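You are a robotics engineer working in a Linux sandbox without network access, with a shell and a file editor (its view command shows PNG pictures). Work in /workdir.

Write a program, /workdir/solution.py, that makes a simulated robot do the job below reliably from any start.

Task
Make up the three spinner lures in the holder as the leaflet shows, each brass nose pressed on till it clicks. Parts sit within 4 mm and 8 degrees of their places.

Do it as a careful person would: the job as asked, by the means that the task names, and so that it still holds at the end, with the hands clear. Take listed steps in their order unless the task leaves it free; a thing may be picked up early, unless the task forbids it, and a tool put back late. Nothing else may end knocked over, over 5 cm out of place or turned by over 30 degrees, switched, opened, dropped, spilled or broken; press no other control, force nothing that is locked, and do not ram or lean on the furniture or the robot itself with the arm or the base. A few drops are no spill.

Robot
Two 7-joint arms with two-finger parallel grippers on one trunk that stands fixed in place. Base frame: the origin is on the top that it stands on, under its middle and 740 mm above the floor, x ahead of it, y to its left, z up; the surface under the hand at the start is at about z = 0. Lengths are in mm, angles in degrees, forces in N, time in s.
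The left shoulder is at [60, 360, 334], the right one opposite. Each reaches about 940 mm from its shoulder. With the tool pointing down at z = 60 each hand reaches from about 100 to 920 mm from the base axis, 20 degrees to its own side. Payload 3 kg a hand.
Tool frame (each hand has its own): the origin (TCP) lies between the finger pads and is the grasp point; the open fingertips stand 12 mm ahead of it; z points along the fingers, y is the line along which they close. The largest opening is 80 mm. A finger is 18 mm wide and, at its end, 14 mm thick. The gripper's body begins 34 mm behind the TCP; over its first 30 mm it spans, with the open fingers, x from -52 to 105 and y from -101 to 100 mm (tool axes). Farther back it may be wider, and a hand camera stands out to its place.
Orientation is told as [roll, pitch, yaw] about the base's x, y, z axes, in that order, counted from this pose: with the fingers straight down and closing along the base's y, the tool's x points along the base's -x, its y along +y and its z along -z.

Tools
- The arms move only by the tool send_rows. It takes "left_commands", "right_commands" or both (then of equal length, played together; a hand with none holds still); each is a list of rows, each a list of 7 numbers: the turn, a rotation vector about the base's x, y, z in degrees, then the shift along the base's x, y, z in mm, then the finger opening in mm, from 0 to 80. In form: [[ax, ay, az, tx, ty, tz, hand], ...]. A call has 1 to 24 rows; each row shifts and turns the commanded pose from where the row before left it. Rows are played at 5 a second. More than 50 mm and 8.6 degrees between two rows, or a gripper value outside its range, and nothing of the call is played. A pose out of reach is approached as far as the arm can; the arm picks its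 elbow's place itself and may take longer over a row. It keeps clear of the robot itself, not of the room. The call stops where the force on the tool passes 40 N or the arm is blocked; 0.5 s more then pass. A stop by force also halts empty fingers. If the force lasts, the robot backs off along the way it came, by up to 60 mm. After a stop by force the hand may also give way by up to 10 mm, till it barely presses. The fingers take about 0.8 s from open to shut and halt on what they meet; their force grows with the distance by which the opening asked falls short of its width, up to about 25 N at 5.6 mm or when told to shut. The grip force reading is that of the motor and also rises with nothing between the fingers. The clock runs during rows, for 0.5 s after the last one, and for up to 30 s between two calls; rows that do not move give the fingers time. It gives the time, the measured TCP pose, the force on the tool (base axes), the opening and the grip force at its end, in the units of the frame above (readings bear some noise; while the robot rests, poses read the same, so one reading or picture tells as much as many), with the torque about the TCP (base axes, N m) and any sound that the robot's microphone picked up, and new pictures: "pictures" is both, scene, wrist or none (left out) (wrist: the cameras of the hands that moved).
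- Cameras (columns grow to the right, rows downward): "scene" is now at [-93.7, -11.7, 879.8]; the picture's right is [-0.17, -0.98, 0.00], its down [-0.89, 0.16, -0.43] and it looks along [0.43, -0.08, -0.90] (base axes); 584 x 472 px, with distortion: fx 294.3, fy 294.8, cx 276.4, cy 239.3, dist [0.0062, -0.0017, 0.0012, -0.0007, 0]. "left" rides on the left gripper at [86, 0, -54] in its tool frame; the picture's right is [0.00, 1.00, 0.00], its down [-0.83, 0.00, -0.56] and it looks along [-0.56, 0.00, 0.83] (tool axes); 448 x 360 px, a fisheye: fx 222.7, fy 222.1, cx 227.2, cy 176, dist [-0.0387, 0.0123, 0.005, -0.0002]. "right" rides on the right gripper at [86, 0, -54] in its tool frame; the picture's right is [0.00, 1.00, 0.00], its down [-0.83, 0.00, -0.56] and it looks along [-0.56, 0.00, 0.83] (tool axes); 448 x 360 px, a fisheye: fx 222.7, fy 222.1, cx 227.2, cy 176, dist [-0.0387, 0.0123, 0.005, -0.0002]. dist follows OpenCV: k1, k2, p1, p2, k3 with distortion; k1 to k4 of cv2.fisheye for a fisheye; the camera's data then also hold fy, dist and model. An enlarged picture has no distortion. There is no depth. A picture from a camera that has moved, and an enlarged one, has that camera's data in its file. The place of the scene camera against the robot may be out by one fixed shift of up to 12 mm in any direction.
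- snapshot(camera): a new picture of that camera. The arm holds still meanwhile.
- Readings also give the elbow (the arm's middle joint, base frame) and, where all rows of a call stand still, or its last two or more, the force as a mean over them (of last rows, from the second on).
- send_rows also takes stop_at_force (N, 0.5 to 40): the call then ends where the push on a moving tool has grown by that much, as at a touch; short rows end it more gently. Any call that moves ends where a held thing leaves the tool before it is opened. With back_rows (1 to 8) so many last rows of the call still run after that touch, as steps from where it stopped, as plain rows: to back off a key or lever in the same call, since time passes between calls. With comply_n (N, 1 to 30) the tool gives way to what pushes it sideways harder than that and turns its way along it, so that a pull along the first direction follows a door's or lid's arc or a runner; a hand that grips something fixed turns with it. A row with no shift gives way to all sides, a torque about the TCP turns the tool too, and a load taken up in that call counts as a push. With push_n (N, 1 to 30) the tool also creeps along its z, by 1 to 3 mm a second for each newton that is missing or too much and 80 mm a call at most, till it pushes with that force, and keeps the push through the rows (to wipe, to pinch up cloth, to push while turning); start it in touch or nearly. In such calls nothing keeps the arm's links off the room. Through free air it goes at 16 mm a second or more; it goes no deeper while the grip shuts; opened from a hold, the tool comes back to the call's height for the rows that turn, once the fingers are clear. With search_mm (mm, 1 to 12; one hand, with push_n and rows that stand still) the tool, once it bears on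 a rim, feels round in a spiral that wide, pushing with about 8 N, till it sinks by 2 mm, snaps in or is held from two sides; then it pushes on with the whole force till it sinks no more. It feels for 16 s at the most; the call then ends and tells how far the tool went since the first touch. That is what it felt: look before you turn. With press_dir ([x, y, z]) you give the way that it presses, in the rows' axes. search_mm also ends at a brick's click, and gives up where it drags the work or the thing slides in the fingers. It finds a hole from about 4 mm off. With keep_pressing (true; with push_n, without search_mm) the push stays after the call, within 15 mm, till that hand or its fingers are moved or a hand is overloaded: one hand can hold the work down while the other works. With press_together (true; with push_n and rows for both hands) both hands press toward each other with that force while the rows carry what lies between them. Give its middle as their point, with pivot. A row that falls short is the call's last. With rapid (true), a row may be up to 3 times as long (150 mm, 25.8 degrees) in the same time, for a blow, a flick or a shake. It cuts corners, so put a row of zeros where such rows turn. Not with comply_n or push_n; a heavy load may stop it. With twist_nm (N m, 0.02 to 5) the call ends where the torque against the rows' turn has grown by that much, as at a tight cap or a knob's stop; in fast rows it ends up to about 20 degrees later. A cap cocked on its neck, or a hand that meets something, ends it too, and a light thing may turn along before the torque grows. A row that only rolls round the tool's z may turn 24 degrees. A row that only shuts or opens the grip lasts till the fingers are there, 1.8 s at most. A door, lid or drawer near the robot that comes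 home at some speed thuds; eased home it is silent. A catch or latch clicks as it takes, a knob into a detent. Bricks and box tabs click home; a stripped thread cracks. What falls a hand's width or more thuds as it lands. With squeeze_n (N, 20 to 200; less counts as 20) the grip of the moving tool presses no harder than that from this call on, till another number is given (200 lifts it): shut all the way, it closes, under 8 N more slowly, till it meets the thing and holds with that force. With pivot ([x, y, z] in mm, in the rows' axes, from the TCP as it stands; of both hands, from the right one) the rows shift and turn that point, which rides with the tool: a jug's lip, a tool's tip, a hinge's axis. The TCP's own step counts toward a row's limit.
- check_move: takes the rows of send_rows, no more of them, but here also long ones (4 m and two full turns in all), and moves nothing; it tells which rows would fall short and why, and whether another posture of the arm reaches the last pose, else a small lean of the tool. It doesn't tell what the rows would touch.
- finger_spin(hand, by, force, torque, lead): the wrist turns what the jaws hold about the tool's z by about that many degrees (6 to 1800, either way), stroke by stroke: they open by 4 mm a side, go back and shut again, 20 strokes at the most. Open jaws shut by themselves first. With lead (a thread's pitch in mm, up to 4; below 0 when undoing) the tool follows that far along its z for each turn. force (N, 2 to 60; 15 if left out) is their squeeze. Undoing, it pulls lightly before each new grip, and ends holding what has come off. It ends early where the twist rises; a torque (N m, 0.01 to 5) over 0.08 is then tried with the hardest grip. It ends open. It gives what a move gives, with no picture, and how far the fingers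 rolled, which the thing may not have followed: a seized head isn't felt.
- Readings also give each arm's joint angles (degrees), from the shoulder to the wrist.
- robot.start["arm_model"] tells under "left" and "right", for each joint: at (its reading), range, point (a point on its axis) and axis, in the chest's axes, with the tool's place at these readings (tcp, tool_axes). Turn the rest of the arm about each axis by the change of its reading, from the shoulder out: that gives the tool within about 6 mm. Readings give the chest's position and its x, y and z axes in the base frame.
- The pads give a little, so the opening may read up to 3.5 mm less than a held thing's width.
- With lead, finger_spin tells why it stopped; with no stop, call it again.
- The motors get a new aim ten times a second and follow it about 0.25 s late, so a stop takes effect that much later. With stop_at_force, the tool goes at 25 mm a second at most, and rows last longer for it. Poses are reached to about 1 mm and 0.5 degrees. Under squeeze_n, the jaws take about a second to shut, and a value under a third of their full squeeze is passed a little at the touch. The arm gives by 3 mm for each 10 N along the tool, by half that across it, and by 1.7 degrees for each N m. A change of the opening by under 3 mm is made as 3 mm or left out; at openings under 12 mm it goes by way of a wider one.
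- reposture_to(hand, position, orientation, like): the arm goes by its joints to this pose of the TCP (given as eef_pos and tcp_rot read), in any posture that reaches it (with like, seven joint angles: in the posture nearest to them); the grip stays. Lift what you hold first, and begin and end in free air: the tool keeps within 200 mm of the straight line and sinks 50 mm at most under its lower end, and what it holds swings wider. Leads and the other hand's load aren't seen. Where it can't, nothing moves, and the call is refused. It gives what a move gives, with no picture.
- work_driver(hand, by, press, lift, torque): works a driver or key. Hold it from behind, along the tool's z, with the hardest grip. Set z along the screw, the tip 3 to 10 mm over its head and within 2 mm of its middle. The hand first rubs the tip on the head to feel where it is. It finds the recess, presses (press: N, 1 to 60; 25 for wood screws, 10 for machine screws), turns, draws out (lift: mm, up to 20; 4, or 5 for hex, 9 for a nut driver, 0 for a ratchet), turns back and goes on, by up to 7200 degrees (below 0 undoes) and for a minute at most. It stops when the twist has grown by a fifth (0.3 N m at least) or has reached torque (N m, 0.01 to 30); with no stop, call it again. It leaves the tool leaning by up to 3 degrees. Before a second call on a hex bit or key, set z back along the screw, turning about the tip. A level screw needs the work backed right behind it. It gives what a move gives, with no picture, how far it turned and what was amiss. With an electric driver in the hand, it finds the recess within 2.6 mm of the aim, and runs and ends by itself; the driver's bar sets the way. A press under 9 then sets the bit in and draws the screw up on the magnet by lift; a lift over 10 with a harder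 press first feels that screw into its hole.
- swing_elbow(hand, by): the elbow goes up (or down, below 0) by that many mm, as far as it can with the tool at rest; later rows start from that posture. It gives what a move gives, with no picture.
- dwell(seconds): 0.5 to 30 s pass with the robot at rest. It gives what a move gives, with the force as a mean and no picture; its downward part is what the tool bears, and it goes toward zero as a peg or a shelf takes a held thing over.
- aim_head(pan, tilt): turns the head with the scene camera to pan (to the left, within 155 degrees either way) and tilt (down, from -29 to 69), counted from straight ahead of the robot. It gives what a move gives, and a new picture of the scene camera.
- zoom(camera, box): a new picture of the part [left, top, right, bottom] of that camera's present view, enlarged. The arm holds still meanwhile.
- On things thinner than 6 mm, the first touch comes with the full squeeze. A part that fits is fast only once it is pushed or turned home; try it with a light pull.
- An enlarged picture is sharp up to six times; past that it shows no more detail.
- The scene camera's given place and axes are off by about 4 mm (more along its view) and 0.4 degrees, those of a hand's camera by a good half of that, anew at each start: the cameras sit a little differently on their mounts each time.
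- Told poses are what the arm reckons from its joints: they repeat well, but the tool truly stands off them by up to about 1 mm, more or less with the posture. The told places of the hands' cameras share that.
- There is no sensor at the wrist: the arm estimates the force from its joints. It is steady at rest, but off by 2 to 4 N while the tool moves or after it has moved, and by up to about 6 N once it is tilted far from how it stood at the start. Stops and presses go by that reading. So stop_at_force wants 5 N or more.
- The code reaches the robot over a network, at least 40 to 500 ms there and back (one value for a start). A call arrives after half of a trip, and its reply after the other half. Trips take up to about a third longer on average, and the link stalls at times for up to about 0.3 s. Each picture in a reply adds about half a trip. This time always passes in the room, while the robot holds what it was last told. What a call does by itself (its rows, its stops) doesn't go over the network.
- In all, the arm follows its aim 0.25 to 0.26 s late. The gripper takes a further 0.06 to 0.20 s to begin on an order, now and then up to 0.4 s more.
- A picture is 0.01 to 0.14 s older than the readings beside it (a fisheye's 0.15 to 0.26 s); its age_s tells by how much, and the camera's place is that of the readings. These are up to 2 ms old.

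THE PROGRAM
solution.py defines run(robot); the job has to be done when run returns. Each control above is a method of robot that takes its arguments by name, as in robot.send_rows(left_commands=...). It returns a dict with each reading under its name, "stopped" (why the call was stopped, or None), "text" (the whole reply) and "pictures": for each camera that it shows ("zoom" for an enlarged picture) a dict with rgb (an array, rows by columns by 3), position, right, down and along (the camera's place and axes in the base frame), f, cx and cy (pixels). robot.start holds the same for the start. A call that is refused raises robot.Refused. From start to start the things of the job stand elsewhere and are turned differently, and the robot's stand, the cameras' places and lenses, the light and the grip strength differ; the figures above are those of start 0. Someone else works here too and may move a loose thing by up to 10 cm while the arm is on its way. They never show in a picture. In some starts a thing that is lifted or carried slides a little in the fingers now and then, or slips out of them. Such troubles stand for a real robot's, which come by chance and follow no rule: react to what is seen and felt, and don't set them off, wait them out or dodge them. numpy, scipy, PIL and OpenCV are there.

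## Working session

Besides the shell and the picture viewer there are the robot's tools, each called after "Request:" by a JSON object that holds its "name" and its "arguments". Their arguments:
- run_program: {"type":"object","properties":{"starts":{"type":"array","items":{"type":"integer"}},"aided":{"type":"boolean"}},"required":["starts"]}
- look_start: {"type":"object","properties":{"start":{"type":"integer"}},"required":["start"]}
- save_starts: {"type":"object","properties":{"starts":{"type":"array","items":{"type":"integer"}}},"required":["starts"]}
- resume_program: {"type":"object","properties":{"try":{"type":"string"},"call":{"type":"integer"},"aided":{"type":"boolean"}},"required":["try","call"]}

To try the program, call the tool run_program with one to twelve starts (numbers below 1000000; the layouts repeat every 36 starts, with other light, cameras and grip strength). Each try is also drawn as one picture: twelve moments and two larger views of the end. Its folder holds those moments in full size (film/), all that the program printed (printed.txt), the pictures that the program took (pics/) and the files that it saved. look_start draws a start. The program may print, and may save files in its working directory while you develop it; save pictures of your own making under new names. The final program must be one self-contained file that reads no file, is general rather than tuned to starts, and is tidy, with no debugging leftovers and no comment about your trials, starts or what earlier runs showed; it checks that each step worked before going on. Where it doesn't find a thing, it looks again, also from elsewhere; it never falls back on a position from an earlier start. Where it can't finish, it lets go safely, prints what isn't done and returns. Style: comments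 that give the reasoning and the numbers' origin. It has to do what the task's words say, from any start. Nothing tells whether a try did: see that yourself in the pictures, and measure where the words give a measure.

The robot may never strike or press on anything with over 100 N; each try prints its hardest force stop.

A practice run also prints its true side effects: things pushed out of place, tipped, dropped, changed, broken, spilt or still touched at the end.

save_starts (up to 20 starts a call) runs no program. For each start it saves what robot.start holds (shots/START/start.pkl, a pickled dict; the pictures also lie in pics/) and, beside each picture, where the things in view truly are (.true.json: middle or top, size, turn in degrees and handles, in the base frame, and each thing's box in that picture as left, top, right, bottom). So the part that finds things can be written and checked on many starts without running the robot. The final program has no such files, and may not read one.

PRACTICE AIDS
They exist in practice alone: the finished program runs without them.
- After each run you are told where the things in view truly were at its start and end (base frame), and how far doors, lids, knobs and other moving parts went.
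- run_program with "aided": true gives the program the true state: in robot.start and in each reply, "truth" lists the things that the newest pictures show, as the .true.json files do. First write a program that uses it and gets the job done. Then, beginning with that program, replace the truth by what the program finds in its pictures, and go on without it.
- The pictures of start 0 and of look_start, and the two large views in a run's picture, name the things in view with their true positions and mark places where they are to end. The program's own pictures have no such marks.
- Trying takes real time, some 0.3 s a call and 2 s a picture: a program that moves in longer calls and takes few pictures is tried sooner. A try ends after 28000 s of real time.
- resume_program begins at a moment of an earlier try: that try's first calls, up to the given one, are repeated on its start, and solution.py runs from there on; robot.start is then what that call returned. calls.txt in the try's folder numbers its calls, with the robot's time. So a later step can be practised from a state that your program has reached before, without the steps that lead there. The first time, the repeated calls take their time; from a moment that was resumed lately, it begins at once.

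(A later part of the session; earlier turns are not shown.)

```bash
cd /workdir; cat src/k_job.py
```

```text
# ---------------------------------------------------------------------------------------------
# The job
# ---------------------------------------------------------------------------------------------

ATTEMPTS = 14  # for each part; shifting it counts as one

# Where to feel for the way in. A bore or a hole takes what is within 1 to 1.3 mm of its middle;
# pictures are least sure along the line of sight, which is the first coordinate here.
PECKS = [radius * heading(yaw) for radius, yaws in ((0, (0, 0)), (1.6, (0, 180, 60, 240, 120, 300)), (3.2, (0, 180))) for yaw in yaws]


class Job:
    def __init__(self, robot):
        self.scout = Scout(robot)
        self.bench = self.scout.bench
        self.grip = None     # while a part is held
        self.hemmed = None   # while room is being made for a part
        # A refused call, or a picture that upsets a fit, is a setback like any other.
        self.setbacks = Setback, robot.Refused, ValueError, cv2.error

    @property
    def arm(self):
        return self.scout.active

    # Choosing

    def obstacles_later(self, arm, part, but=None):
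        """What will stand round a part when its turn comes, `but` for one lure."""
        scout, holder = self.scout, self.bench.holder
        things = scout.obstacles(arm, [part, *(other for other in scout.parts if other.shape is BODY), *scout.placed()])
        for lure in scout.lures:
            if lure is not but:
                things.append(post(lure.hole, 8, SEAT[NOSE] + 27 if part.shape is NOSE else WIRE_TIP))
                if SEAT[part.shape] >= SEAT[PROPELLER]:
                    things += footprints(lure.parts.get(PROPELLER, Fit(PROPELLER, at_height(lure.hole, SEAT[PROPELLER]), holder.axes)))
        return things

    def way_to_shift(self, part, arms, later=False):
        """The price and the best Grip or Shove for getting a part somewhere else, now or `later`."""
        then = {arm: self.obstacles_later(arm, part) for arm in arms}
        obstacles = then if later else {arm: self.scout.obstacles(arm, [part]) for arm in arms}
        found = sorted((grip for arm in arms for grip in takings(arm, part, obstacles[arm], rough=True)),
                       key=lambda grip: grip.pose.price)
        plans = [(grip.pose.price + least_set_down(grip), grip) for grip in distinct(found)]
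        # A shove is less sure than a fair grip, and stands nothing up.
        extra = 30 + AGAIN * (not stands(part))
        if best(plans)[0] > extra + 40 and not (part.shape is BODY and stands(part)):
            plans += [(price + extra, shove) for arm in arms
                      for price, shove in shoves(arm, part, obstacles[arm], then[arm]) + rolls(arm, part, obstacles[arm])]
        return best(plans)

    def way_to_thread(self, part, lure, arms, tilts=None):
        """The price and the best Grip that takes a part straight to the lure."""
        return best((grip.pose.price + pose.price, grip) for arm in arms for grip, pose in threadings(
            arm, takings(arm, part, self.scout.obstacles(arm, [part]), False, tilts),
            lure, self.bench.holder, self.scout.obstacles(arm, lure.parts.values())))

    def choose(self, part, lure, arms, reluctance):
        """A Grip or Shove for the part, or None; and whether that takes it straight to the lure."""
        price, grip = self.way_to_thread(part, lure, arms)
        if price > reluctance:
            shifting_price, plan = self.way_to_shift(part, arms)
            if shifting_price + reluctance < price:
                return plan, False
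        return grip, True

    def spots(self, part, next_arm):
        """Places on the bench and the boards to put a part on for `next_arm`, the best first."""
        spots = self.bench.spot(*np.meshgrid(np.arange(-60, 320, 15.0), np.arange(60, 760, 15.0))).reshape(-1, 3)
        for board in self.bench.boards:
            spots[beside(self.bench.outline(board), spots) < -25, 2] = BOARD_TOP
        things = self.obstacles_later(self.arm, part) + self.scout.obstacles(self.arm)
        if part.shape is BODY:
            # It is as much in the way of the other parts as they would be in its way, were they as tall.
            things += [post(other.middle, 0, WIRE_TIP) for other in self.scout.parts]
        if self.hemmed:
            things.append(post(self.hemmed.middle, 70, WIRE_TIP))
        room = roominess(things, spots)
        # The poorer the grip, the shorter the way had better be.
        cost = 100 * (1 - room) + (0.02 + 0.004 * max(self.grip.cost - 30, 0)) * level_distance(spots.T, self.arm.place)
        # An arm can turn and tilt its hand most freely at 350 to 530 from its base.
        for arm, weight in ((self.arm, 0.1), (next_arm, 0.25)):
            cost += weight * np.maximum(np.abs(level_distance(spots.T, arm.base) - 440) - 90, 0)
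        chosen = []
        for index in np.argsort(cost):
            if len(chosen) < 6 and room[index] > 0.3 and all(level_distance(spots[index], spot) > 45 for spot in chosen):
                chosen.append(spots[index])
        return chosen

    def next_steps(self, arm, part):
        """The grips that would get a part further, each at the cost of all that follows from it."""
        if not ready(part):
            options = [replace(grip, cost=grip.cost + least_set_down(grip)) for grip in grips(part, rough=True) if grip.cost < AGAIN]
            return sorted(options, key=lambda grip: grip.cost)[:24]
        lure = self.lure_for(part)
        options, costs = [grip for grip in grips(part, rough=False) if grip.cost < AGAIN], {}
        for grip, pose in threadings(arm, options, lure, self.bench.holder, self.obstacles_later(arm, part, but=lure)):
            costs[grip.likeness] = min(costs.get(grip.likeness, np.inf), pose.price)
        return [replace(grip, cost=grip.cost + costs[grip.likeness]) for grip in options if grip.likeness in costs]

    def lure_for(self, part):
        lures = self.scout.lacking(part.shape) or self.scout.lures
        return min(lures, key=lambda lure: part.mismatch[PALETTE[part.shape][lure.mark]])

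    def settings(self, spot, next_arm, steps):
        """Poses for putting the held part down on a spot, at a cost that includes the next step.

        `steps` keeps the grips for that step from one spot to the next.
        """
        arm, grip, found = self.arm, self.grip, []
        for tilt, offset, cost in set_downs(grip):
            moves = [(grip.release, spot + turn(yaw * UP) @ offset, tool_axes(yaw, tilt), LIFT, cost) for yaw in YAWS]
            poses = [pose for pose in rated(arm, self.scout.obstacles(arm), moves) if np.isfinite(pose.cost)]
            landings = [landed(grip.held.carried(pose.place, pose.axes), spot[2]) for pose in poses]
            if poses:
                if tilt not in steps:
                    steps[tilt] = self.next_steps(next_arm, landings[0])
                moves = [step.taking(landing) for landing in landings for step in steps[tilt]]
                costs = [pose.price for pose in rated(next_arm, self.obstacles_later(next_arm, grip.held), moves)]
                onward = np.reshape(costs, (len(poses), -1)).min(axis=1, initial=3 * AGAIN)
                found += [replace(pose, cost=pose.cost + more) for pose, more in zip(poses, onward)]
        return found

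    # Handling

    def check_hold(self, square=True):
        """The opening tells whether the part is still there, and whether it is still `square` to the pads."""
        name, width = self.grip.held.shape.name, self.grip.width
        if self.arm.gap < 0.6:
            raise Slipped(f"the {name} is not in the fingers")
        if square and abs(self.arm.gap - width) > 2.5:
            raise Setback(f"the {name} has turned in the fingers")

    def come_down(self, pose):
        """Lower the hand into a pose, unless it meets something."""
        arm = pose.arm
        if not (arm.move(pose.place + 8 * UP, pose.axes, step=5, touch=8) and arm.move(pose.place, step=2, touch=7)):
            pose.shun()
            raise Setback(f"the {arm.side} hand met something on its way down")
        arm.trim(pose.place)

    def pick(self, part, grip):
        arm, pose = grip.pose.arm, grip.pose
        self.scout.go([pose])
        arm.set_fingers(grip.opening)
        self.come_down(pose)
        arm.set_fingers(0)
        if not 0.6 < arm.gap < grip.opening - 2:
            pose.shun()
            arm.set_fingers(grip.opening)
            raise Setback(f"the fingers missed the {part.shape.name}")
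        # Closing centres the part between the pads.
        held = part.seen_from(arm.place, arm.axes)
        self.grip = replace(grip, held=replace(held, place=held.place + [0, grip.held.middle[1] - held.middle[1], 0]))
        self.scout.parts.remove(part)
        try:
            free = arm.move(pose.place + LIFT * UP, step=5, touch=15)
            self.check_hold(square=False)
            if free and part.shape is BODY:
                # One that has slid down the fingers would drag the rack along.
                free = self.look_in_hand() and np.linalg.norm(self.grip.held.place - held.place) < 12 or not stands(part)
            if not free:
                arm.move(pose.place, step=2, touch=5.5)
                self.let_go(pose.place[2] + LIFT, cramped=True)
                self.scout.parts.append(part)
                raise Setback(f"the {part.shape.name} has not come up with the hand")
        except Setback:
            pose.shun()
            raise

    def let_go(self, z, cramped=False):
        """Open the fingers and rise to z; if `cramped`, they open fully only there. Returns where the part was left."""
        arm, grip, self.grip = self.arm, self.grip, None
        part = grip.held.carried(arm.place, arm.axes)
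        arm.set_fingers(grip.opening if cramped else grip.release)
        arm.move(at_height(arm.aim, z), step=10)
        if arm.opening < grip.release:
            arm.set_fingers(grip.release)
        return part

    def put_down(self, elsewhere=True):
        """Put the held part back or `elsewhere`: where it can best be taken from again, standing if it can."""
        scout, arm, grip = self.scout, self.arm, self.grip
        self.check_hold(square=False)
        for lure in scout.lures:
            lure.doubtful = False
        back = replace(grip.pose, cost=10 * AGAIN * elsewhere)
        steps = {next_arm: {} for next_arm in (scout.arms[0], arm) if elsewhere}
        spots = [(rank, spot, next_arm) for next_arm in steps for rank, spot in enumerate(self.spots(grip.held, next_arm))]
        poses = [back]
        for rank, spot, next_arm in sorted(spots, key=lambda entry: entry[0]):
            if min(pose.price for pose in poses) > least_set_down(grip) + 60 + 10 * rank:
                poses += self.settings(spot, next_arm, steps[next_arm])
        pose = scout.go(poses, grip.load)
        self.check_hold(square=False)
        if arm.move(pose.place + 12 * UP, pose.axes, step=5, touch=8):
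            arm.move(pose.place, step=1.5, touch=5.5)
        part = self.let_go(pose.place[2] + LIFT, cramped=pose is back)
        scout.parts.append(part if pose is back else landed(part, self.bench.ground(part.middle)))
        # Where this may have led nowhere, the next try is to go differently.
        if pose.cost > 3 * AGAIN:
            pose.shun()
        if pose.cost > 3 * AGAIN or not ready(scout.parts[-1]):
            grip.pose.shun()

    def shove(self, part, shove):
        scout, arm, pose = self.scout, shove.pose.arm, shove.pose
        scout.go([pose], self.grip.load if self.grip else ())
        arm.set_fingers(0)
        begin, end = shove.stroke
        if shove.from_above:
            self.come_down(replace(pose, place=pose.place + 4 * UP))
            if not arm.move(pose.place - 2.5 * UP, step=1, touch=5.5):
                arm.move(arm.aim - 1.7 * UP, loaded=True)  # some 5 N, by the give of the arm
            through = arm.move(arm.aim + end - begin, step=3, touch=12, loaded=True)
        else:
            self.come_down(pose)
            pose.shun()  # should the part stay where it is, the next try is to go differently
            through = arm.move(begin, step=3, touch=7)
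            if through:
                arm.trim(begin)
                through = arm.move(arm.aim + end - begin, step=4, touch=8)
                arm.move(end - 3 * unit(end - begin) if through else begin, step=5)
            if not through:
                arm.move(pose.place, step=5)
        arm.move(arm.aim + LIFT * UP, step=5)
        scout.parts.remove(part)
        scout.parts.append(replace(part, place=part.place + through * shove.shift))

    def look_in_hand(self):
        """Measure how the part sits in the fingers now. False if the picture does not tell."""
        arm, held = self.arm, self.grip.held
        expected = held.carried(arm.place, arm.axes)
        pictures = [arm.look(expected.middle + 10 * UP * (held.shape is BODY), 45 if held.shape is BODY else 28)]

        def hidden(points, _):
            local = (points - arm.place) @ arm.axes
            return (np.abs(local[:, 1]) > arm.gap / 2 - 0.5) & (local[:, 2] < 14)

        # One view tells little along its line of sight; a part is likelier to have slid down than aside.
        frame = np.c_[np.cross(arm.axes[:, 1], UP), arm.axes[:, 1], UP]
        slides = np.arange(-34 if held.shape is BODY else -12, 6, 0.5)
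        shifts = np.array(list(itertools.product([0], (-1, -0.5, 0, 0.5, 1), slides))) @ frame.T
        sway, pivot = (0.7, arm.place) if held.shape is BODY else (4, expected.middle)
        turns = [2.5 * sway * k * frame[:, 1] for k in (0, -1, 1, -2, 2, -3, 3, -4, 4)]
        turns += [spin * UP for spin in (-8, 8, -16, 16, -24, 24) if held.shape in (PROPELLER, NOSE)]
        fits = []
        for vector in turns:
            guess = scan([expected.seen_from(pivot, np.eye(3)).carried(pivot, turn(vector))], pictures, shifts, 0.5, hidden)[0]
            fits.append(refine(guess, pictures, (0.4, 1.5, 3), (0.7, sway, 3), frame, hidden=hidden))
        # Nor does it tell much of a swing between the pads, so a turn counts only if it fits clearly better.
        fit = max(fits, key=lambda fit: fit.share + (0.2 if held.shape is BODY else 0.08) * (fit is fits[0]))
        if fit.share > SURE:
            self.grip.held = fit.seen_from(arm.place, arm.axes)
        return fit.share > SURE

    def find_entry(self, lure):
        """Measure the tip of the lure's wire or, while it has none, the middle of its hole."""
        if not lure.parts:
            hole = find_hole(lure.hole, self.arm.look_twice(lure.hole, 30, 20))
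            return hole.place if hole else lure.hole
        # The more the camera is raised, the more the fingers stand between it and the tip.
        body, top, aside = lure.parts[BODY], [*lure.parts.values()][-1], 25 * max(self.arm.axes[2, 0], 0)
        bare = HOLDER_TOP + 10 if top is body else top.points[:, 2].max() + 1
        pictures = self.arm.look_twice(at_height(body.place, (bare + WIRE_TIP) / 2), (WIRE_TIP - bare) / 2 + 15, 20, aside)
        fit = find_standing([replace(body, place=at_height(body.place, SEAT[BODY]))], pictures, lambda points, _: points[:, 2] < bare, 5)
        if fit:
            return fit.place + 90 * fit.axes[:, 2]
        # The grey wire may not stand out from the bench, but a bore keeps it within 0.8 mm of its middle.
        fit = find_standing([top], pictures, None, 4)
        return fit and at_height(fit.place, WIRE_TIP)

    def thread(self, lure):
        """Bring the held part onto the lure's wire, or a body into its hole, and let go."""
        scout, arm, grip = self.scout, self.arm, self.grip
        shape = grip.held.shape
        self.check_hold()
        plans = threadings(arm, [grip], lure, self.bench.holder, scout.obstacles(arm, lure.parts.values()))
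        pose = scout.go([pose for _, pose in plans], grip.load)
        hover = pose.place + pose.rise * UP
        release = grip.held.carried(pose.place, pose.axes)
        self.check_hold()
        lure.doubtful = True
        arm.heard.clear()
        for peck in PECKS:
            # A miss may push the wire aside or the part up, so both are measured each time.
            entry = self.find_entry(lure)
            arm.move(hover, pose.axes)
            self.check_hold()
            # The fingers hide much of a small part, but a body that is not made out has swung aside.
            swung = not self.look_in_hand() and shape is BODY
            part = grip.held.carried(arm.place, arm.axes)
            if entry is None or swung or part.tilt > 12:
                pose.shun()
                raise Setback("the wire is not to be seen" if entry is None else f"the {shape.name} has turned in the fingers")
            askew = np.linalg.norm(turn_between(part.axes, release.axes)) > 3
            axes = release.axes @ grip.held.axes.T if askew else pose.axes
            mouth = axes @ grip.held.place
            above = entry + turn((yaw_of(axes[:, 1]) - 90) * UP) @ peck + 3.5 * UP - mouth
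            arm.move(above, axes, step=5)
            arm.trim(above)
            self.check_hold()
            if arm.move(arm.aim - 10 * UP, step=1, touch=5.5):
                break
            arm.move(at_height(arm.aim, above[2] + HOVER), pose.axes, step=5)
        else:
            pose.shun()
            raise Setback(f"the {shape.name} does not go on")
        arm.move(at_height(arm.aim, release.place[2] - mouth[2]), step=1 if shape is NOSE else 2, touch=7)
        if shape is NOSE:
            self.press(lure)
        self.check_seat(lure, self.let_go(max(hover[2], WIRE_TIP + 22) + 13 * (shape is NOSE)), close=True)
        lure.doubtful = False

    def press(self, lure):
        """Push down on the nose, a millimetre at a time, until it has clicked and been followed home.

        A push fit takes up to 30 N, and 5 mm of give in the arm are 10 N or more. The nose itself
        has 1.2 mm to go: much more means that it slides in the fingers.
        """
        arm, start = self.arm, self.arm.place[2]
        for _ in range(20):
            arm.move(arm.aim - UP, loaded=True)
            lure.clicked = any("snap" in sound or "click" in sound for sound in arm.heard)
            if lure.clicked and arm.place[2] - arm.aim[2] > 5 or arm.force[2] > 30 or start - arm.place[2] > 3:
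                break
        arm.move(at_height(arm.aim, arm.place[2]), loaded=True)

    def press_with_fingertips(self, lure):
        """Press on the eye of a nose that the grip alone did not get home."""
        nose = lure.parts[NOSE]
        axes = [tool_axes(yaw) for yaw in YAWS]
        place = nose.place + (27 + 12) * UP
        pose = self.scout.go([pose for arm in self.scout.arms for pose in
                              arm.rate(self.scout.obstacles(arm, lure.parts.values()), [place] * len(axes), axes, 0, 15)])
        arm = pose.arm
        arm.set_fingers(0)
        arm.trim(place + 15 * UP)
        arm.heard.clear()
        if not arm.move(arm.aim - 20 * UP, step=1, touch=5.5):
            self.press(lure)
        arm.move(place + 20 * UP, step=10)
        arm.set_fingers(20)
        self.check_seat(lure, nose)

    def check_seat(self, lure, part, close=False):
        """See that the part sits on the lure: from where the hand is, if `close`, then from elsewhere."""
        shape, known = part.shape, part.shape in lure.parts
        guess = Fit(shape, at_height(lure.hole, SEAT[shape]), turn(yaw_of(part.axes[:, 0]) * UP))
        guesses = [guess.turned(yaw * UP) for yaw in (range(0, 180, 10) if shape is PROPELLER else [0])]
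        hidden = covered_by([self.bench.outline(self.bench.holder)], guess.place)
        middle, reach = (guess.place + 50 * UP, 50) if shape is BODY else (guess.middle, 34)
        lure.parts.setdefault(shape, guess)
        try:
            for here in (close, False):
                pictures, pose = (self.arm.look_twice(middle, reach, 20), None) if here else self.scout.glance(middle, reach, lure.parts[shape])
                fit = find_standing(guesses, pictures, hidden, 4 + SEAT[shape] / 8, range(-4, 14), 1 if shape is BODY else 4)
                if fit:
                    break
                if pose:
                    pose.arm.fruitless.append(pose.posture)
        finally:
            if not known:
                del lure.parts[shape]
        if not fit:
            if close:
                self.scout.lose(shape, lure.hole)
            raise Setback(f"the {shape.name} is not to be seen on the {MARKS[lure.mark]} lure")
        lure.parts[shape] = fit
        if abs(fit.place[2] - SEAT[shape]) > 3.5:
            lure.trouble = f"its {shape.name} sits {fit.place[2] - SEAT[shape]:+.0f} mm off its height"

    # The steps

    def carry_out(self, part, plan):
        if isinstance(plan, Shove):
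            self.shove(part, plan)
        else:
            self.pick(part, plan)
            self.put_down()

    def shift(self, part, plan):
        """Get a part out of the way."""
        print(f"moving the {part.colour} {part.shape.name} to where there is more room")
        part = self.scout.remeasure(part, plan.pose)
        _, plan = self.way_to_shift(part, [plan.pose.arm])
        if plan is None:
            raise Setback(f"no room to take the {part.shape.name}")
        self.carry_out(part, plan)
        self.scout.remeasure(self.scout.parts[-1])

    def sweep_out(self, part):
        """Sweep a part out from where the fingers do not reach, with a body that is borrowed from the rack."""
        scout, plans, onward = self.scout, [], {}

        def paddles(arm, bodies, tilt):
            return [(grip.pose.price, (body, grip)) for body in bodies if body.shape is BODY and stands(body)
                    for grip in takings(arm, body, scout.obstacles(arm, [body]), False, [tilt])]

        # Taken with the camera low, a body lies flat once the hand is tilted the other way.
        for arm, tilt in itertools.product(scout.arms, (-45, -39, -33, -24)):
            price, paddle = best(paddles(arm, scout.parts, tilt))
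            for more, shove in shoves(arm, part, scout.obstacles(arm, [part]), self.obstacles_later(arm, part), paddle[1]) if paddle else ():
                key, swept = tuple(np.round(shove.shift)), replace(part, place=part.place + shove.shift)
                if key not in onward:
                    onward[key] = min([2 * AGAIN] + [grip.pose.price for other in scout.arms
                                                     for grip in takings(other, swept, scout.obstacles(other, [part]), True)])
                plans.append((0.3 * price + more + onward[key], (*paddle, shove)))
        _, plan = best(plans)
        if plan is None:
            raise Hopeless(f"the {part.colour} {part.shape.name} is out of the hands' reach")
        print(f"sweeping the {part.colour} {part.shape.name} out into the open")
        body, grip, shove = plan
        _, paddle = best(paddles(grip.pose.arm, [scout.remeasure(body, grip.pose)], grip.tilt))
        if paddle:
            self.pick(*paddle)
            self.shove(part, shove)
            swept = scout.parts[-1]
            self.put_down(elsewhere=False)
            scout.remeasure(swept)

    def prepare(self):
        """Move the parts that the wires would make hard to get at, then those at the foot of the mast."""
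        scout, tried = self.scout, []  # three tries at one place are enough
        for _ in range(2 * ATTEMPTS):
            self.attempt(scout.retrieve)
            parts = [part for part in scout.parts if part.shape is not BODY
                     and sum(level_distance(part.middle, place) < 6 for place in tried) < 3]
            by_holder = [part for part in parts if beside(self.bench.outline(self.bench.holder), part.middle) < 110]
            # Round the mast, the outer parts are in the way of the inner ones.
            by_mast = sorted((part for part in parts if np.hypot(*part.middle[:2]) < 140), key=lambda part: -np.hypot(*part.middle[:2]))
            if not by_holder + by_mast:
                return
            part = (by_holder + by_mast)[0]
            tried.append(part.middle)
            later = self.way_to_shift(part, scout.arms, later=True)[0] if by_holder else np.inf
            now, plan = self.way_to_shift(part, scout.arms) if later > 45 else (np.inf, None)
            if not by_holder and now > 2.5 * AGAIN and not isinstance(self.attempt(self.sweep_out, part), Hopeless):
                continue
            # What is awkward in any case is better done while there is room to try again.
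            if now + (15 if later < 70 + AGAIN * (not stands(part)) else -15) < later:
                self.attempt(self.shift, part, plan)
            else:
                tried += [part.middle] * 2

    def make_room(self, part):
        self.hemmed = part
        for other in sorted(self.scout.parts, key=lambda other: level_distance(other.middle, part.middle)):
            if other is not part and level_distance(other.middle, part.middle) < 110:
                _, plan = self.way_to_shift(other, self.scout.arms)
                if plan:
                    return self.shift(other, plan)
        # It is struck off the map, so that any other of its kind is tried or searched for first.
        self.scout.parts.remove(part)
        self.scout.blanks.append(part.middle)
        raise Hopeless(f"no room to take the {part.colour} {part.shape.name}")

    def advance(self, shape, lure, attempt):
        """Do the next thing toward getting such a part onto the lure."""
        scout, self.hemmed = self.scout, None
        if shape in lure.parts:
            return self.press_with_fingertips(lure)
        if lure.doubtful:
            # A part that left the fingers over the lure may have found its own way.
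            lure.doubtful = False
            return self.check_seat(lure, Fit(shape, lure.hole, self.bench.holder.axes))
        scout.retrieve()
        part, reluctance = scout.find(shape, lure), 70 + 25 * attempt
        plan, _ = self.choose(part, lure, scout.arms, reluctance)
        if plan is None:
            return self.make_room(part)
        part = scout.remeasure(part, plan.pose)
        if part not in scout.choices(shape, lure):
            return
        plan, direct = self.choose(part, lure, [plan.pose.arm], reluctance)
        if plan and direct:
            self.pick(part, plan)
            self.thread(lure)
        elif plan:
            self.carry_out(part, plan)

    def attempt(self, action, *arguments):
        """Run a step with an empty hand. After a setback, get the hand clear and return the setback."""
        self.scout.count_bodies()
        try:
            if self.grip:
                self.put_down()
            action(*arguments)
        except self.setbacks as setback:
            print(setback)
            if isinstance(setback, Slipped) and self.grip:
                grip, self.grip = self.grip, None
                self.scout.lose(grip.held.shape, self.arm.place)
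                with suppress(*self.setbacks):
                    self.arm.set_fingers(grip.opening)  # an eye or a blade is too thin to be felt, and may still be caught
            if self.arm and self.arm.place[2] < 135:
                with suppress(*self.setbacks):
                    self.arm.rise(max([self.arm.place[2] + LIFT] + [thing.top + 30 for thing in self.scout.unsure]))
            return setback

    def fit(self, shape, lure):
        """Get such a part onto the lure, or note why not."""
        setbacks = []
        for attempt in range(ATTEMPTS):
            setbacks += filter(None, [self.attempt(self.advance, shape, lure, attempt)])
            if lure.trouble:
                return
            if lure.has(shape):
                return print(f"{MARKS[lure.mark]} lure: {PALETTE[shape][lure.mark]} {shape.name} in place")
            if sum(isinstance(setback, Hopeless) for setback in setbacks) == 2:
                break
        lure.trouble = str(setbacks[-1]) if setbacks else f"its {shape.name} could not be fitted"

    def do(self):
        scout = self.scout
        for step in (scout.set_up, scout.take_stock, scout.correct_head):
            if all(self.attempt(step) for _ in range(3)) and not scout.lures:
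                return
        self.attempt(scout.search, scout.missing)
        self.prepare()
        # A lure that had to be given up gets a second chance when the bench is emptier.
        for _ in range(2):
            for lure in scout.lures:
                if not lure.has(NOSE):
                    lure.trouble = ""
            for shape, lure in itertools.product(SEAT, scout.lures):
                if not (lure.trouble or lure.has(shape)):
                    self.fit(shape, lure)

    def finish(self):
        """Leave the hands empty and out of the way."""
        if all(self.attempt(self.scout.park) for _ in range(3)) and self.grip:
            # There is no way to a better place, so the part is set down on what lies below it.
            with suppress(*self.setbacks):
                self.arm.move(at_height(self.arm.place, 0), self.arm.axes, step=2, touch=6)
                self.let_go(200)


def run(robot):
    job = Job(robot)
    job.do()
    job.finish()
    for lure in job.scout.lures:
        print(f"The {MARKS[lure.mark]} lure is " + (f"not done: {lure.trouble}." if lure.trouble else "done."))
    if not job.scout.lures:
        print("No lure is done: the holder could not be measured.")
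```

```bash
cd /workdir; cat src/a_head.py src/b_geom.py src/c_room.py
```

```text
"""Make up the three spinner lures in the holder, as the leaflet shows.

The head camera maps the bench. The hand cameras, set right on the holder's holes, then measure
each part by fitting its outline in two views. Every grip is planned against the map, for whichever
arm reaches it better, and every step is checked by feel, sight or sound before the next begins.

Lengths are in mm, angles in degrees, forces in N; places are in the robot's base frame.
"""
import heapq
import itertools
from contextlib import suppress
from dataclasses import dataclass, field, replace
from functools import cached_property
from typing import NamedTuple

import cv2
import numpy as np
from scipy.ndimage import map_coordinates
from scipy.optimize import least_squares, linear_sum_assignment
from scipy.spatial.transform import Rotation

UP = np.array([0.0, 0.0, 1.0])


class Setback(Exception):
    """A step did not work out. The caller looks again and tries anew."""


class Slipped(Setback):
    """A part has left the fingers."""


class Hopeless(Setback):
    """Trying once more is unlikely to help."""


# ---------------------------------------------------------------------------------------------
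# Geometry and pictures
# ---------------------------------------------------------------------------------------------

FINGERS_DOWN = np.diag([-1.0, 1.0, -1.0])  # the tool's axes at roll = pitch = yaw = 0


def unit(v):
    return v / np.maximum(np.linalg.norm(v, axis=-1, keepdims=True), 1e-9)


def heading(yaw):
    return np.array([np.cos(np.radians(yaw)), np.sin(np.radians(yaw)), 0.0])


def yaw_of(v):
    return np.degrees(np.arctan2(v[1], v[0]))


def level_distance(a, b):
    return np.hypot(a[0] - b[0], a[1] - b[1])


def at_height(place, z):
    return np.array([place[0], place[1], z], float)


def turn(rotation_vector):
    return cv2.Rodrigues(np.radians(np.array(rotation_vector, float)))[0]


def turn_between(old, new):
    """The rotation vector that takes the old axes to the new ones."""
    rotation = new @ np.swapaxes(old, -1, -2)
    skew = (rotation - np.swapaxes(rotation, -1, -2))[..., [2, 0, 1], [1, 2, 0]]
    angle = np.arctan2(np.linalg.norm(skew, axis=-1), np.einsum("...ii", rotation) - 1)
    return unit(skew) * np.degrees(angle)[..., None]


def tool_axes(yaw, tilt=0.0):
    """Fingers closing level. A tilt above 0 leans the hand toward `yaw` and raises its camera."""
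    return turn(yaw * UP) @ turn([0.0, tilt, 0.0]) @ FINGERS_DOWN


class Picture:
    """A picture with its camera's place (`eye`) and axes (columns: right, down, along)."""

    def __init__(self, data):
        self.rgb = np.ascontiguousarray(data["rgb"])
        self.eye = np.array(data["position"], float)
        self.axes = np.array([data["right"], data["down"], data["along"]], float).T
        self.focal = np.array([data["f"], data.get("fy", data["f"])], float)
        self.centre = np.array([data["cx"], data["cy"]], float)
        self.fisheye = data.get("model") == "fisheye"
        self.edge_maps = {}

    def corrected(self, error):
        """The same picture from a camera shifted by error[:3] and turned by error[3:] (own axes)."""
        other = object.__new__(Picture)
        other.__dict__.update(self.__dict__)
        other.eye = self.eye + self.axes @ error[:3]
        other.axes = self.axes @ turn(error[3:])
        return other

    def project(self, points):
        """Pixels of the points. All measuring is done in enlarged pictures, which have no
        distortion; whole ones only serve to aim these, so their few pixels of it are left out."""
        local = (points - self.eye) @ self.axes
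        if self.fisheye:
            off_axis = np.linalg.norm(local[..., :2], axis=-1, keepdims=True)
            return self.centre + self.focal * unit(local[..., :2]) * np.arctan2(off_axis, local[..., 2:])
        return self.centre + self.focal * local[..., :2] / np.maximum(local[..., 2:], 1e-6)

    def pixels_per_mm(self, place):
        return self.focal[0] / ((place - self.eye) @ self.axes[:, 2])

    def sample(self, points):
        """Colours at a 2-D array of points, and which of these lie in the picture."""
        pixels = self.project(points).astype(np.float32)
        size = np.array(self.rgb.shape[1::-1])
        inside = ((pixels >= 1) & (pixels <= size - 2)).all(axis=-1)
        return cv2.remap(self.rgb, pixels[..., 0], pixels[..., 1], cv2.INTER_LINEAR), inside

    def box_round(self, place, reach):
        """The box to enlarge so as to see all that lies within `reach` of the place."""
        corners = self.project(place + reach * np.vstack([self.axes.T[:2], -self.axes.T[:2]]))
        size = np.array(self.rgb.shape[1::-1], float) - 1
        # Past six times an enlargement shows no more detail.
        half = np.clip(np.ptp(corners, axis=0).max() / 2, size.max() / 14, size.min() / 2)
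        middle = np.clip(self.project(place), half, size - half)
        return [float(v) for v in (*(middle - half), *(middle + half))]


# ---------------------------------------------------------------------------------------------
# What the hands must keep clear of
# ---------------------------------------------------------------------------------------------

ROOMY = 15.0  # more clearance than this is no better
TIGHT = 1.5   # less than this counts as a collision


class Obstacle(NamedTuple):
    """An upright prism on a rectangle, grown all round by `rounding`."""
    x: float
    y: float
    cos: float
    sin: float
    half_length: float
    half_width: float
    top: float
    rounding: float
    bottom: float

    def grown(self, wider, taller):
        return self._replace(rounding=self.rounding + wider, top=self.top + taller)

    def holds(self, points, margin=0):
        return (beside(self, points) < margin) & (points[..., 2] > self.bottom) & (points[..., 2] < self.top)


def block(place, yaw, length, width, top, rounding=0, bottom=0):
    return Obstacle(*map(float, (*place[:2], *heading(yaw)[:2], length / 2, width / 2, top, rounding, bottom)))


def post(place, radius, top):
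    return block(place, 0, 0, 0, top, radius)


def beside(obstacle, points):
    """Level distance of the points from an obstacle's outline, below 0 inside it."""
    x, y, cos, sin, half_length, half_width, _, rounding, _ = obstacle
    dx, dy = points[..., 0] - x, points[..., 1] - y
    along, across = np.abs(dx * cos + dy * sin) - half_length, np.abs(dy * cos - dx * sin) - half_width
    outside = np.hypot(np.maximum(along, 0), np.maximum(across, 0))
    return outside + np.minimum(np.maximum(along, across), 0) - rounding


def clearance(obstacles, points, radii):
    """Least level gap between each set of balls (sets, balls, 3) and the obstacles.

    Heights are known far better than outlines, so whatever a ball passes over by more than the
    arm's 1.2 mm of error does not count. What it passes under does, so that a pose that is clear
    can always be reached and left straight up and down.
    """
    if len(points) == 0:
        return np.zeros(0)
    radii = np.broadcast_to(radii, points.shape[1])
    underside = points[..., 2] - radii - 1.2
    lowest = underside.min(axis=1)
    gaps = np.where(lowest < 0, -ROOMY, ROOMY)
    middles = points[:, ::7].mean(axis=1)
    spreads = (level_distance(points.T, middles.T[:, None]).T + radii).max(axis=1)
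    for obstacle in obstacles:
        near = np.flatnonzero((gaps >= 0) & (lowest < obstacle.top) & (beside(obstacle, middles) < spreads + gaps))
        if len(near):
            sets, balls = np.nonzero(underside[near] < obstacle.top)
            found = beside(obstacle, points[near[sets], balls]) - radii[balls]
            gaps[near] = np.minimum(gaps[near], np.minimum.reduceat(found, np.searchsorted(sets, range(len(near)))))
    return gaps


def covered_by(obstacles, place):
    """A test for points near the place that the obstacles hide from a camera."""
    near = [obstacle for obstacle in obstacles if beside(obstacle, place) < 130]

    def hidden(points, eye):
        rays = points[:, None] + np.arange(1.5, 110, 3)[:, None] * unit(eye - points)[:, None]
        blocked = np.zeros(len(points), bool)
        for obstacle in near:
            blocked |= obstacle.holds(rays).any(axis=1)
        return blocked

    return hidden


def box_skin(x, y, z, spacing, radius):
    """Balls (x, y, z, radius) on the faces of a box."""
    ticks = [np.linspace(low, high, int(np.ceil(abs(high - low) / spacing)) + 1) for low, high in (x, y, z)]
    grid = np.stack(np.meshgrid(*ticks), axis=-1).reshape(-1, 3)
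    on_face = ((grid == [x[0], y[0], z[0]]) | (grid == [x[1], y[1], z[1]])).any(axis=1)
    return np.c_[grid[on_face], np.full(on_face.sum(), radius)]


# The hand in the tool frame, from its data sheet and pictures of it. A finger is given from its
# pad's face outward: the tip, and the shank that flares toward the palm.
FINGER = np.vstack([box_skin((-9, 9), (0, 14), (-6, 12), 4.5, 0), box_skin((-10, 10), (4, 20), (-16, -7), 7, 1),
                    box_skin((-10, 10), (6, 27), (-34, -17), 9, 2)])
HAND = np.vstack([box_skin((-32, 32), (-101, 101), (-46, -34), 11, 4),      # palm
                  box_skin((-52, 32), (-101, 101), (-100, -46), 18, 4),     # its back, with the camera's clamp
                  box_skin((32, 96), (-45, 45), (-60, -47), 13, 4),         # camera
                  box_skin((32, 112), (-45, 45), (-100, -64), 18, 4),
                  [(0, 0, -z, 52) for z in range(130, 260, 30)]])           # flange and last joint


def hand_balls(places, axes, openings, load=()):
    """The balls of the hand and its `load` at each of several tool poses, and their radii."""
    balls = np.vstack([FINGER, FINGER * [1, -1, 1, 1], HAND, *load]).astype(np.float32)
    points = np.float32(places)[:, None] + balls[:, :3] @ np.swapaxes(np.float32(axes), 1, 2)
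    outward = (np.reshape(openings, (-1, 1)) / 2 * axes[:, :, 1])[:, None]
    points[:, :len(FINGER)] += outward
    points[:, len(FINGER):2 * len(FINGER)] -= outward
    return points, balls[:, 3]
```

```bash
cd /workdir; cat src/d_arm.py
```

```text
# ---------------------------------------------------------------------------------------------
# The arms
# ---------------------------------------------------------------------------------------------

# The most that each joint turns in one call. Short stretches pin the robot's own path to the checked one.
STRIDE = np.array([35, 30, 40, 35, 70, 60, 110])


class Kinematics:
    """An arm's joints, from the robot's own model. All methods work on many postures at once."""

    def __init__(self, start, side):
        model = start["arm_model"][side]
        chest, origin = np.array(start["chest axes"]).T, np.array(start["chest position"])
        self.at, self.limits = np.array(model["at"]), np.array(model["range"])
        self.points = np.array(model["point"]) @ chest.T + origin
        self.axes = unit(np.array(model["axis"]) @ chest.T)
        self.tcp = chest @ model["tcp"] + origin
        self.tool = chest @ np.array(model["tool_axes"]).T
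        self.crosses = [np.cross(np.eye(3), axis) for axis in self.axes]

    def forward(self, postures):
        """Tool places and axes, and a point on each joint's axis with that axis."""
        rotation, shift = np.tile(np.eye(3), (len(postures), 1, 1)), np.zeros((len(postures), 3))
        points, axes = [], []
        for point, axis, cross, angle in zip(self.points, self.axes, self.crosses, np.radians(postures - self.at).T):
            points.append(rotation @ point + shift)
            axes.append(rotation @ axis)
            angle = angle[:, None, None]
            rotation = rotation @ (np.eye(3) + np.sin(angle) * cross + (1 - np.cos(angle)) * (cross @ cross))
            shift = points[-1] - rotation @ point
        return rotation @ self.tcp + shift, rotation @ self.tool, np.stack(points, 1), np.stack(axes, 1)

    def margins(self, postures):
        return np.minimum(postures - self.limits[:, 0], self.limits[:, 1] - postures)

    def refine(self, places, axes, postures):
        """Postures for the tool poses, from first guesses, and their strain (inf: out of reach).

        Damped least squares. The spare freedom keeps the joints off their limits and the elbow
        upright, for there the robot's own solver follows straight rows without swinging it.
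        """
        postures, lever, steps = np.array(postures, float), 300.0, 28
        for step in range(steps):
            place, tool, points, joint_axes = self.forward(postures)
            error = np.c_[places - place, lever * np.radians(turn_between(tool, axes))]
            miss = np.linalg.norm(error, axis=1)
            error *= (130 / np.maximum(miss, 130))[:, None]
            jacobian = np.concatenate([np.cross(joint_axes, place[:, None] - points), lever * joint_axes], axis=2)
            inverse = jacobian @ np.linalg.inv(np.swapaxes(jacobian, 1, 2) @ jacobian + 25 * np.eye(6))
            ease = 0.4 * np.sign(self.limits.mean(axis=1) - postures) * np.maximum(20 - self.margins(postures), 0)
            ease[:, 2:4] = postures[:, 2:4] * [-0.2, 0]
            ease *= step < steps - 5
            error -= np.radians(np.einsum("nj,njk->nk", ease, jacobian))
            postures += np.degrees(np.einsum("njk,nk->nj", inverse, error)) + ease
            postures = np.clip(postures, *self.limits.T)
        margins = self.margins(postures)
        strain = np.maximum(20 - margins, 0).sum(axis=1) + np.abs(postures) @ [0, 0, 0.3, 0, 0.04, 0, 0]
        # Straight rows need reach to spare. The elbow is stretched at 27 degrees, and 55 leave 20 mm;
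        # the wrist is stretched at 0.
        strain += np.maximum(75 - postures[:, 3], 0) + np.maximum(20 - postures[:, 5], 0)
        strain += 40 * (postures[:, 0] > 110)  # the way past the mast is long
        sound = (margins.min(axis=1) > 4) & (np.abs(postures[:, 2]) < 45) & (postures[:, 3] > 55)
        # A stretched wrist has to swing widely for a small move, unless it bends in the plane of the arm.
        sound &= postures[:, 5] > np.where(np.abs(postures[:, 4]) < 30, -5, 10)
        return postures, np.where((miss < 0.5) & sound, strain, np.inf)

    def solve(self, places, axes):
        """The least strained posture for each tool pose, and its strain."""
        places, axes, rolls = np.asarray(places), np.asarray(axes), (-160, -45, 70)
        guesses = np.repeat([[[0.0, 15, 0, 120, 0, 45, roll]] for roll in rolls], len(places), axis=1)
        guesses[..., 0] = self.axes[0, 2] * yaw_of((places - self.points[0]).T)
        postures, strain = self.refine(np.vstack([places] * len(rolls)), np.vstack([axes] * len(rolls)),
                                       guesses.reshape(-1, 7))
        best = strain.reshape(len(rolls), -1).argmin(axis=0) * len(places) + np.arange(len(places))
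        return postures[best], strain[best]

    def link_balls(self, postures):
        """Balls for the wrist and the outer half of the forearm, and their radii."""
        _, _, points, axes = self.forward(postures)
        elbow, wrist, pitch_axis = points[:, 3], points[:, 5], axes[:, 5]
        balls = [wrist + 35 * pitch_axis, wrist - 35 * pitch_axis, 0.75 * wrist + 0.25 * elbow, (wrist + elbow) / 2]
        return np.stack(balls, axis=1).astype(np.float32), np.full(len(balls), 70, np.float32)


@dataclass(eq=False)
class Pose:
    """A tool pose for an arm. `posture` holds the tool `rise` above it."""
    arm: "Arm"
    place: np.ndarray
    axes: np.ndarray
    rise: float
    posture: np.ndarray
    room: float  # the hand's clearance
    cost: float

    @property
    def price(self):
        """The cost, and more where a posture much like this one has gone wrong before."""
        return self.cost + self.surcharge(self.arm.shunned)

    def surcharge(self, postures):
        return sum(80 * np.exp(-np.sum((self.posture - other) ** 2) / 25 ** 2) for other in postures)

    def shun(self):
        self.arm.shunned.append(self.posture)


class Arm:
    """One arm with its hand and camera. It follows the commanded pose, as rows are relative to it."""

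    def __init__(self, robot, side, home, hub):
        """`home` is the posture it is parked in, `hub` a place where the hand is free to turn."""
        self.robot, self.side, self.home, self.hub = robot, side, np.array(home, float), hub
        self.joints = Kinematics(robot.start, side)
        self.base, self.home_place = self.joints.points[0], self.joints.forward(self.home[None])[0][0]
        self.heard, self.trail = [], []
        self.shunned, self.fruitless = [], []  # postures that went wrong, and those from which nothing was seen
        self.read(robot.start)
        self.aim, self.aim_axes, self.opening = self.place, self.axes, min(self.gap, 80.0)
        data = robot.start["pictures"].get(side) or robot.snapshot(camera=side)["pictures"][side]
        self.camera = Picture(data)
        self.mount = self.axes.T @ (self.camera.eye - self.place), self.axes.T @ self.camera.axes
        self.camera_error = np.zeros(6)

    def read(self, reply):
        side = self.side
        self.place = np.array(reply[f"{side}_eef_pos"], float)
        self.axes = Rotation.from_euler("xyz", reply[f"{side}_tcp_rot"], degrees=True).as_matrix() @ FINGERS_DOWN
        self.posture = np.array(reply[f"{side}_joint angles"], float)
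        self.force = np.array(reply[f"{side}_contact_force"], float)
        self.gap = reply[f"{side}_finger_gap"]
        self.stopped = reply.get("stopped")
        if reply.get("heard"):
            self.heard.append(str(reply["heard"]))

    def halt(self):
        """After a stop the robot takes the measured pose for the commanded one."""
        self.aim, self.aim_axes = self.place, self.axes
        if "left the tool" in (self.stopped or ""):
            raise Slipped("the part has slipped from the fingers")

    def rows(self, rows, **options):
        self.read(self.robot.send_rows(**{f"{self.side}_commands": np.asarray(rows, float).tolist()}, **options))

    def move(self, place, axes=None, step=30.0, touch=None, loaded=False):
        """Go straight to a pose and let the arm settle. False if a touch of `touch` N came first.

        A `loaded` arm is pressing on something, so it is not expected to arrive.
        """
        place, axes = np.array(place, float), self.aim_axes if axes is None else axes
        shift, rotation = place - self.aim, turn_between(self.aim_axes, axes)
        count = int(max(np.linalg.norm(shift) / step, np.linalg.norm(rotation) / 8)) + 1
        rows = [[*rotation / count, *shift / count, self.opening]] * count + [[0] * 6 + [self.opening]] * 2
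        for first in range(0, len(rows), 24):
            self.rows(rows[first:first + 24], **({"stop_at_force": touch} if touch else {}))
            if self.stopped:
                self.halt()
                if touch and "force" in self.stopped:
                    return False
                raise Setback(f"the {self.side} arm {self.stopped}")
        self.aim, self.aim_axes = place, axes
        astray = np.linalg.norm(self.place - place) > 3 or np.linalg.norm(turn_between(self.axes, axes)) > 2.5
        if astray and not loaded:
            self.halt()
            raise Setback(f"the {self.side} arm fell short")
        return True

    def trim(self, place):
        """Take up the half millimetre by which friction in the joints leaves the tool off its aim."""
        for _ in range(2):
            if level_distance(self.place, place) > 0.25 or abs(self.place[2] - place[2]) > 0.5:
                self.move(self.aim + place - self.place)

    def rise(self, z):
        """Go straight up to z, or as far as the arm can without swinging its elbow out."""
        places = np.linspace(self.place, at_height(self.place, z), 7)[1:]
        _, strain = self.joints.refine(places, np.array([self.axes] * 6), [self.posture] * 6)
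        if np.isfinite(strain).any():
            self.move(places[np.isfinite(strain)][-1], self.axes, step=10)

    def set_fingers(self, opening):
        self.opening = float(min(opening, 80))
        self.rows([[0] * 6 + [self.opening]] * 3)

    def rate(self, obstacles, places, axes, opening, rise=0.0, shifts=((0, 0, 0),)):
        """A Pose for each of the tool poses, to be come down on from `rise` above it.

        The cost grows with strain and tightness. It is inf where the arm cannot go, or the hand is
        not clear at each of the `shifts`, which are given in its own axes.
        """
        places, axes = np.reshape(places, (-1, 3)), np.reshape(axes, (-1, 3, 3))
        opening, rise = np.broadcast_to(opening, len(places)), np.broadcast_to(rise, len(places))
        postures, cost = np.zeros((len(places), 7)), np.full(len(places), np.inf)
        room = np.full(len(places), ROOMY)
        for shift in shifts:
            free = room >= TIGHT
            balls = hand_balls((places + axes @ shift)[free], axes[free], opening[free])
            room[free] = np.minimum(room[free], clearance(obstacles, *balls))
        free = room >= TIGHT
        if free.any():
            low, strain = self.joints.solve(places[free], axes[free])
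            postures[free], strain_above = self.joints.refine((places + np.outer(rise, UP))[free], axes[free], low)
            links, radii = self.joints.link_balls(low)
            least = np.minimum(room[free], clearance(obstacles, links, radii))
            # The robot keeps its wrist 210 to 230 from the other arm's shoulder.
            apart = level_distance(links.T, self.base * [1, -1, 1]).min(axis=0)
            strain = np.maximum(strain, strain_above) + np.interp(apart, (200, 215, 235), (250, 30, 0))
            cost[free] = np.where(least >= TIGHT, strain + 100 / np.maximum(least, TIGHT), np.inf)
        return [Pose(self, *values) for values in zip(places, axes, rise, postures, room, cost)]

    def stopovers(self, ends):
        """Postures to go by between two: above each end, on to the hub, drawn up high, and the way it came."""
        places, axes, _, _ = self.joints.forward(ends)
        raised = [places + lift * UP for lift in (50, 130, 230)]
        targets = raised + [raised[1] + share * (self.hub - raised[1]) for share in (0.2, 0.5, 1)]
        postures, strain = self.joints.refine(np.vstack(targets), *(np.concatenate([v] * len(targets)) for v in (axes, ends)))
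        drawn_up = [np.array([end[0], -15, 0, 115, 0, 80, end[6]]) for end in ends]
        # The mast stands at 100 to 120 degrees of the first joint. The hand gets past it only high above its base.
        past_mast = [np.array([*joints, end[6]]) for end in ends if end[0] > 100
                     for joints in ([60, -35, 0, 75, 0, 135], [155, -35, 0, 75, 0, 135], [155, -35, 0, 145, 0, 70],
                                    [155, -15, 0, 150, *end[4:6]], [155, *end[1:6]])]
        # Out of a corner, one joint at a time may be the only way.
        nudged = np.array([end + by * np.eye(7)[joint] for end in ends for joint in range(4) for by in (-25, 25)])
        nudged = nudged[self.joints.margins(nudged).min(axis=1) > 2]
        return [*postures[np.isfinite(strain)], *drawn_up, *past_mast, *nudged, *self.trail]

    def route(self, obstacles, goal, load, barred):
        """The shortest clear way to a posture by the stopovers (A*), as a list of postures."""
        def balls(postures):
            hand = hand_balls(*self.joints.forward(postures)[:2], self.gap, load)
            return [np.concatenate(pair, axis=axis) for pair, axis in zip(zip(hand, self.joints.link_balls(postures)), (1, 0))]

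        def length(a, b):
            return np.linalg.norm((b - a) / STRIDE)

        # Keep 8 mm over and beside everything, or what the ends of the way leave of that.
        ends, things = np.array([self.posture, goal]), []
        at_ends = balls(ends)
        for thing in [*obstacles, post(self.base, 2000, 0)]:
            room = clearance([thing.grown(0, 8)], *at_ends).min()
            things.append(thing.grown(7, 8) if room >= 8 else thing.grown(min(clearance([thing], *at_ends).min(), 8) - 1, 0))

        def clear(a, b):
            return (not any(length(a, c) + length(b, d) < 0.3 for c, d in barred)
                    and clearance(things, *balls(np.linspace(a, b, int(np.abs(b - a).max() / 2) + 4))).min() >= 0)

        stops, queue, reached = [*ends, *self.stopovers(ends)], [(0, 0, [0])], set()
        while queue:
            _, gone, path = heapq.heappop(queue)
            if path[-1] in reached or len(path) > 1 and not clear(stops[path[-2]], stops[path[-1]]):
                continue
            if path[-1] == 1:
                return [stops[index] for index in path]
            reached.add(path[-1])
            for index, stop in enumerate(stops):
                further = gone + length(stops[path[-1]], stop) + 0.5
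                heapq.heappush(queue, (further + length(stop, goal), further, path + [index]))
        raise Setback(f"no clear way for the {self.side} arm")

    def travel(self, obstacles, goal, load=()):
        """Go by the joints to the posture `goal`, over or round the obstacles.

        `load` holds balls (x, y, z, radius) in the tool frame that stand for a carried thing.
        """
        barred = []  # stretches that the robot has refused, as it keeps clear of itself
        for _ in range(3):
            route = self.route(obstacles, goal, load, barred)
            try:
                for a, b in zip(route, route[1:]):
                    for posture in np.linspace(a, b, int(np.ceil((np.abs(b - a) / STRIDE).max())) + 1)[1:]:
                        self.reposture(posture)
                return
            except self.robot.Refused:
                barred += [(a, b), (self.posture, b)]
        raise Setback(f"the {self.side} arm refuses the way")

    def reposture(self, posture):
        (place,), (axes,), _, _ = self.joints.forward(posture[None])
        angles = Rotation.from_matrix(axes @ FINGERS_DOWN).as_euler("xyz", degrees=True)
        self.read(self.robot.reposture_to(hand=self.side, position=place.tolist(), orientation=angles.tolist(),
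                                          like=posture.tolist()))
        if self.stopped or np.linalg.norm(self.place - place) > 3:
            self.halt()
            raise Setback(f"the {self.side} arm {self.stopped or 'fell short'}")
        self.aim, self.aim_axes, self.trail = place, axes, [*self.trail[-5:], posture]

    def look(self, place, reach):
        """An enlarged picture of what lies within `reach` of the place.

        The camera's place is reckoned from the tool's, so that eye and hand share their error. The
        place told with a picture wanders against the tool by up to 3 mm from posture to posture.
        """
        self.camera.eye, self.camera.axes = self.place + self.axes @ self.mount[0], self.axes @ self.mount[1]
        reply = self.robot.zoom(camera=self.side, box=self.camera.corrected(self.camera_error).box_round(place, reach))
        picture = Picture(reply["pictures"]["zoom"])
        picture.eye, picture.axes = self.camera.eye, self.camera.axes
        return picture.corrected(self.camera_error)

    def look_twice(self, place, reach, spread, aside=0):
        """Two such pictures, from `spread` to either side of the present pose, or of one `aside` from the camera."""
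        middle, pictures = self.aim + aside * np.cross(self.aim_axes[:, 1], UP), []
        for side in (-spread, spread):
            self.move(middle + side * self.aim_axes[:, 1])
            pictures.append(self.look(place, reach))
        return pictures
```

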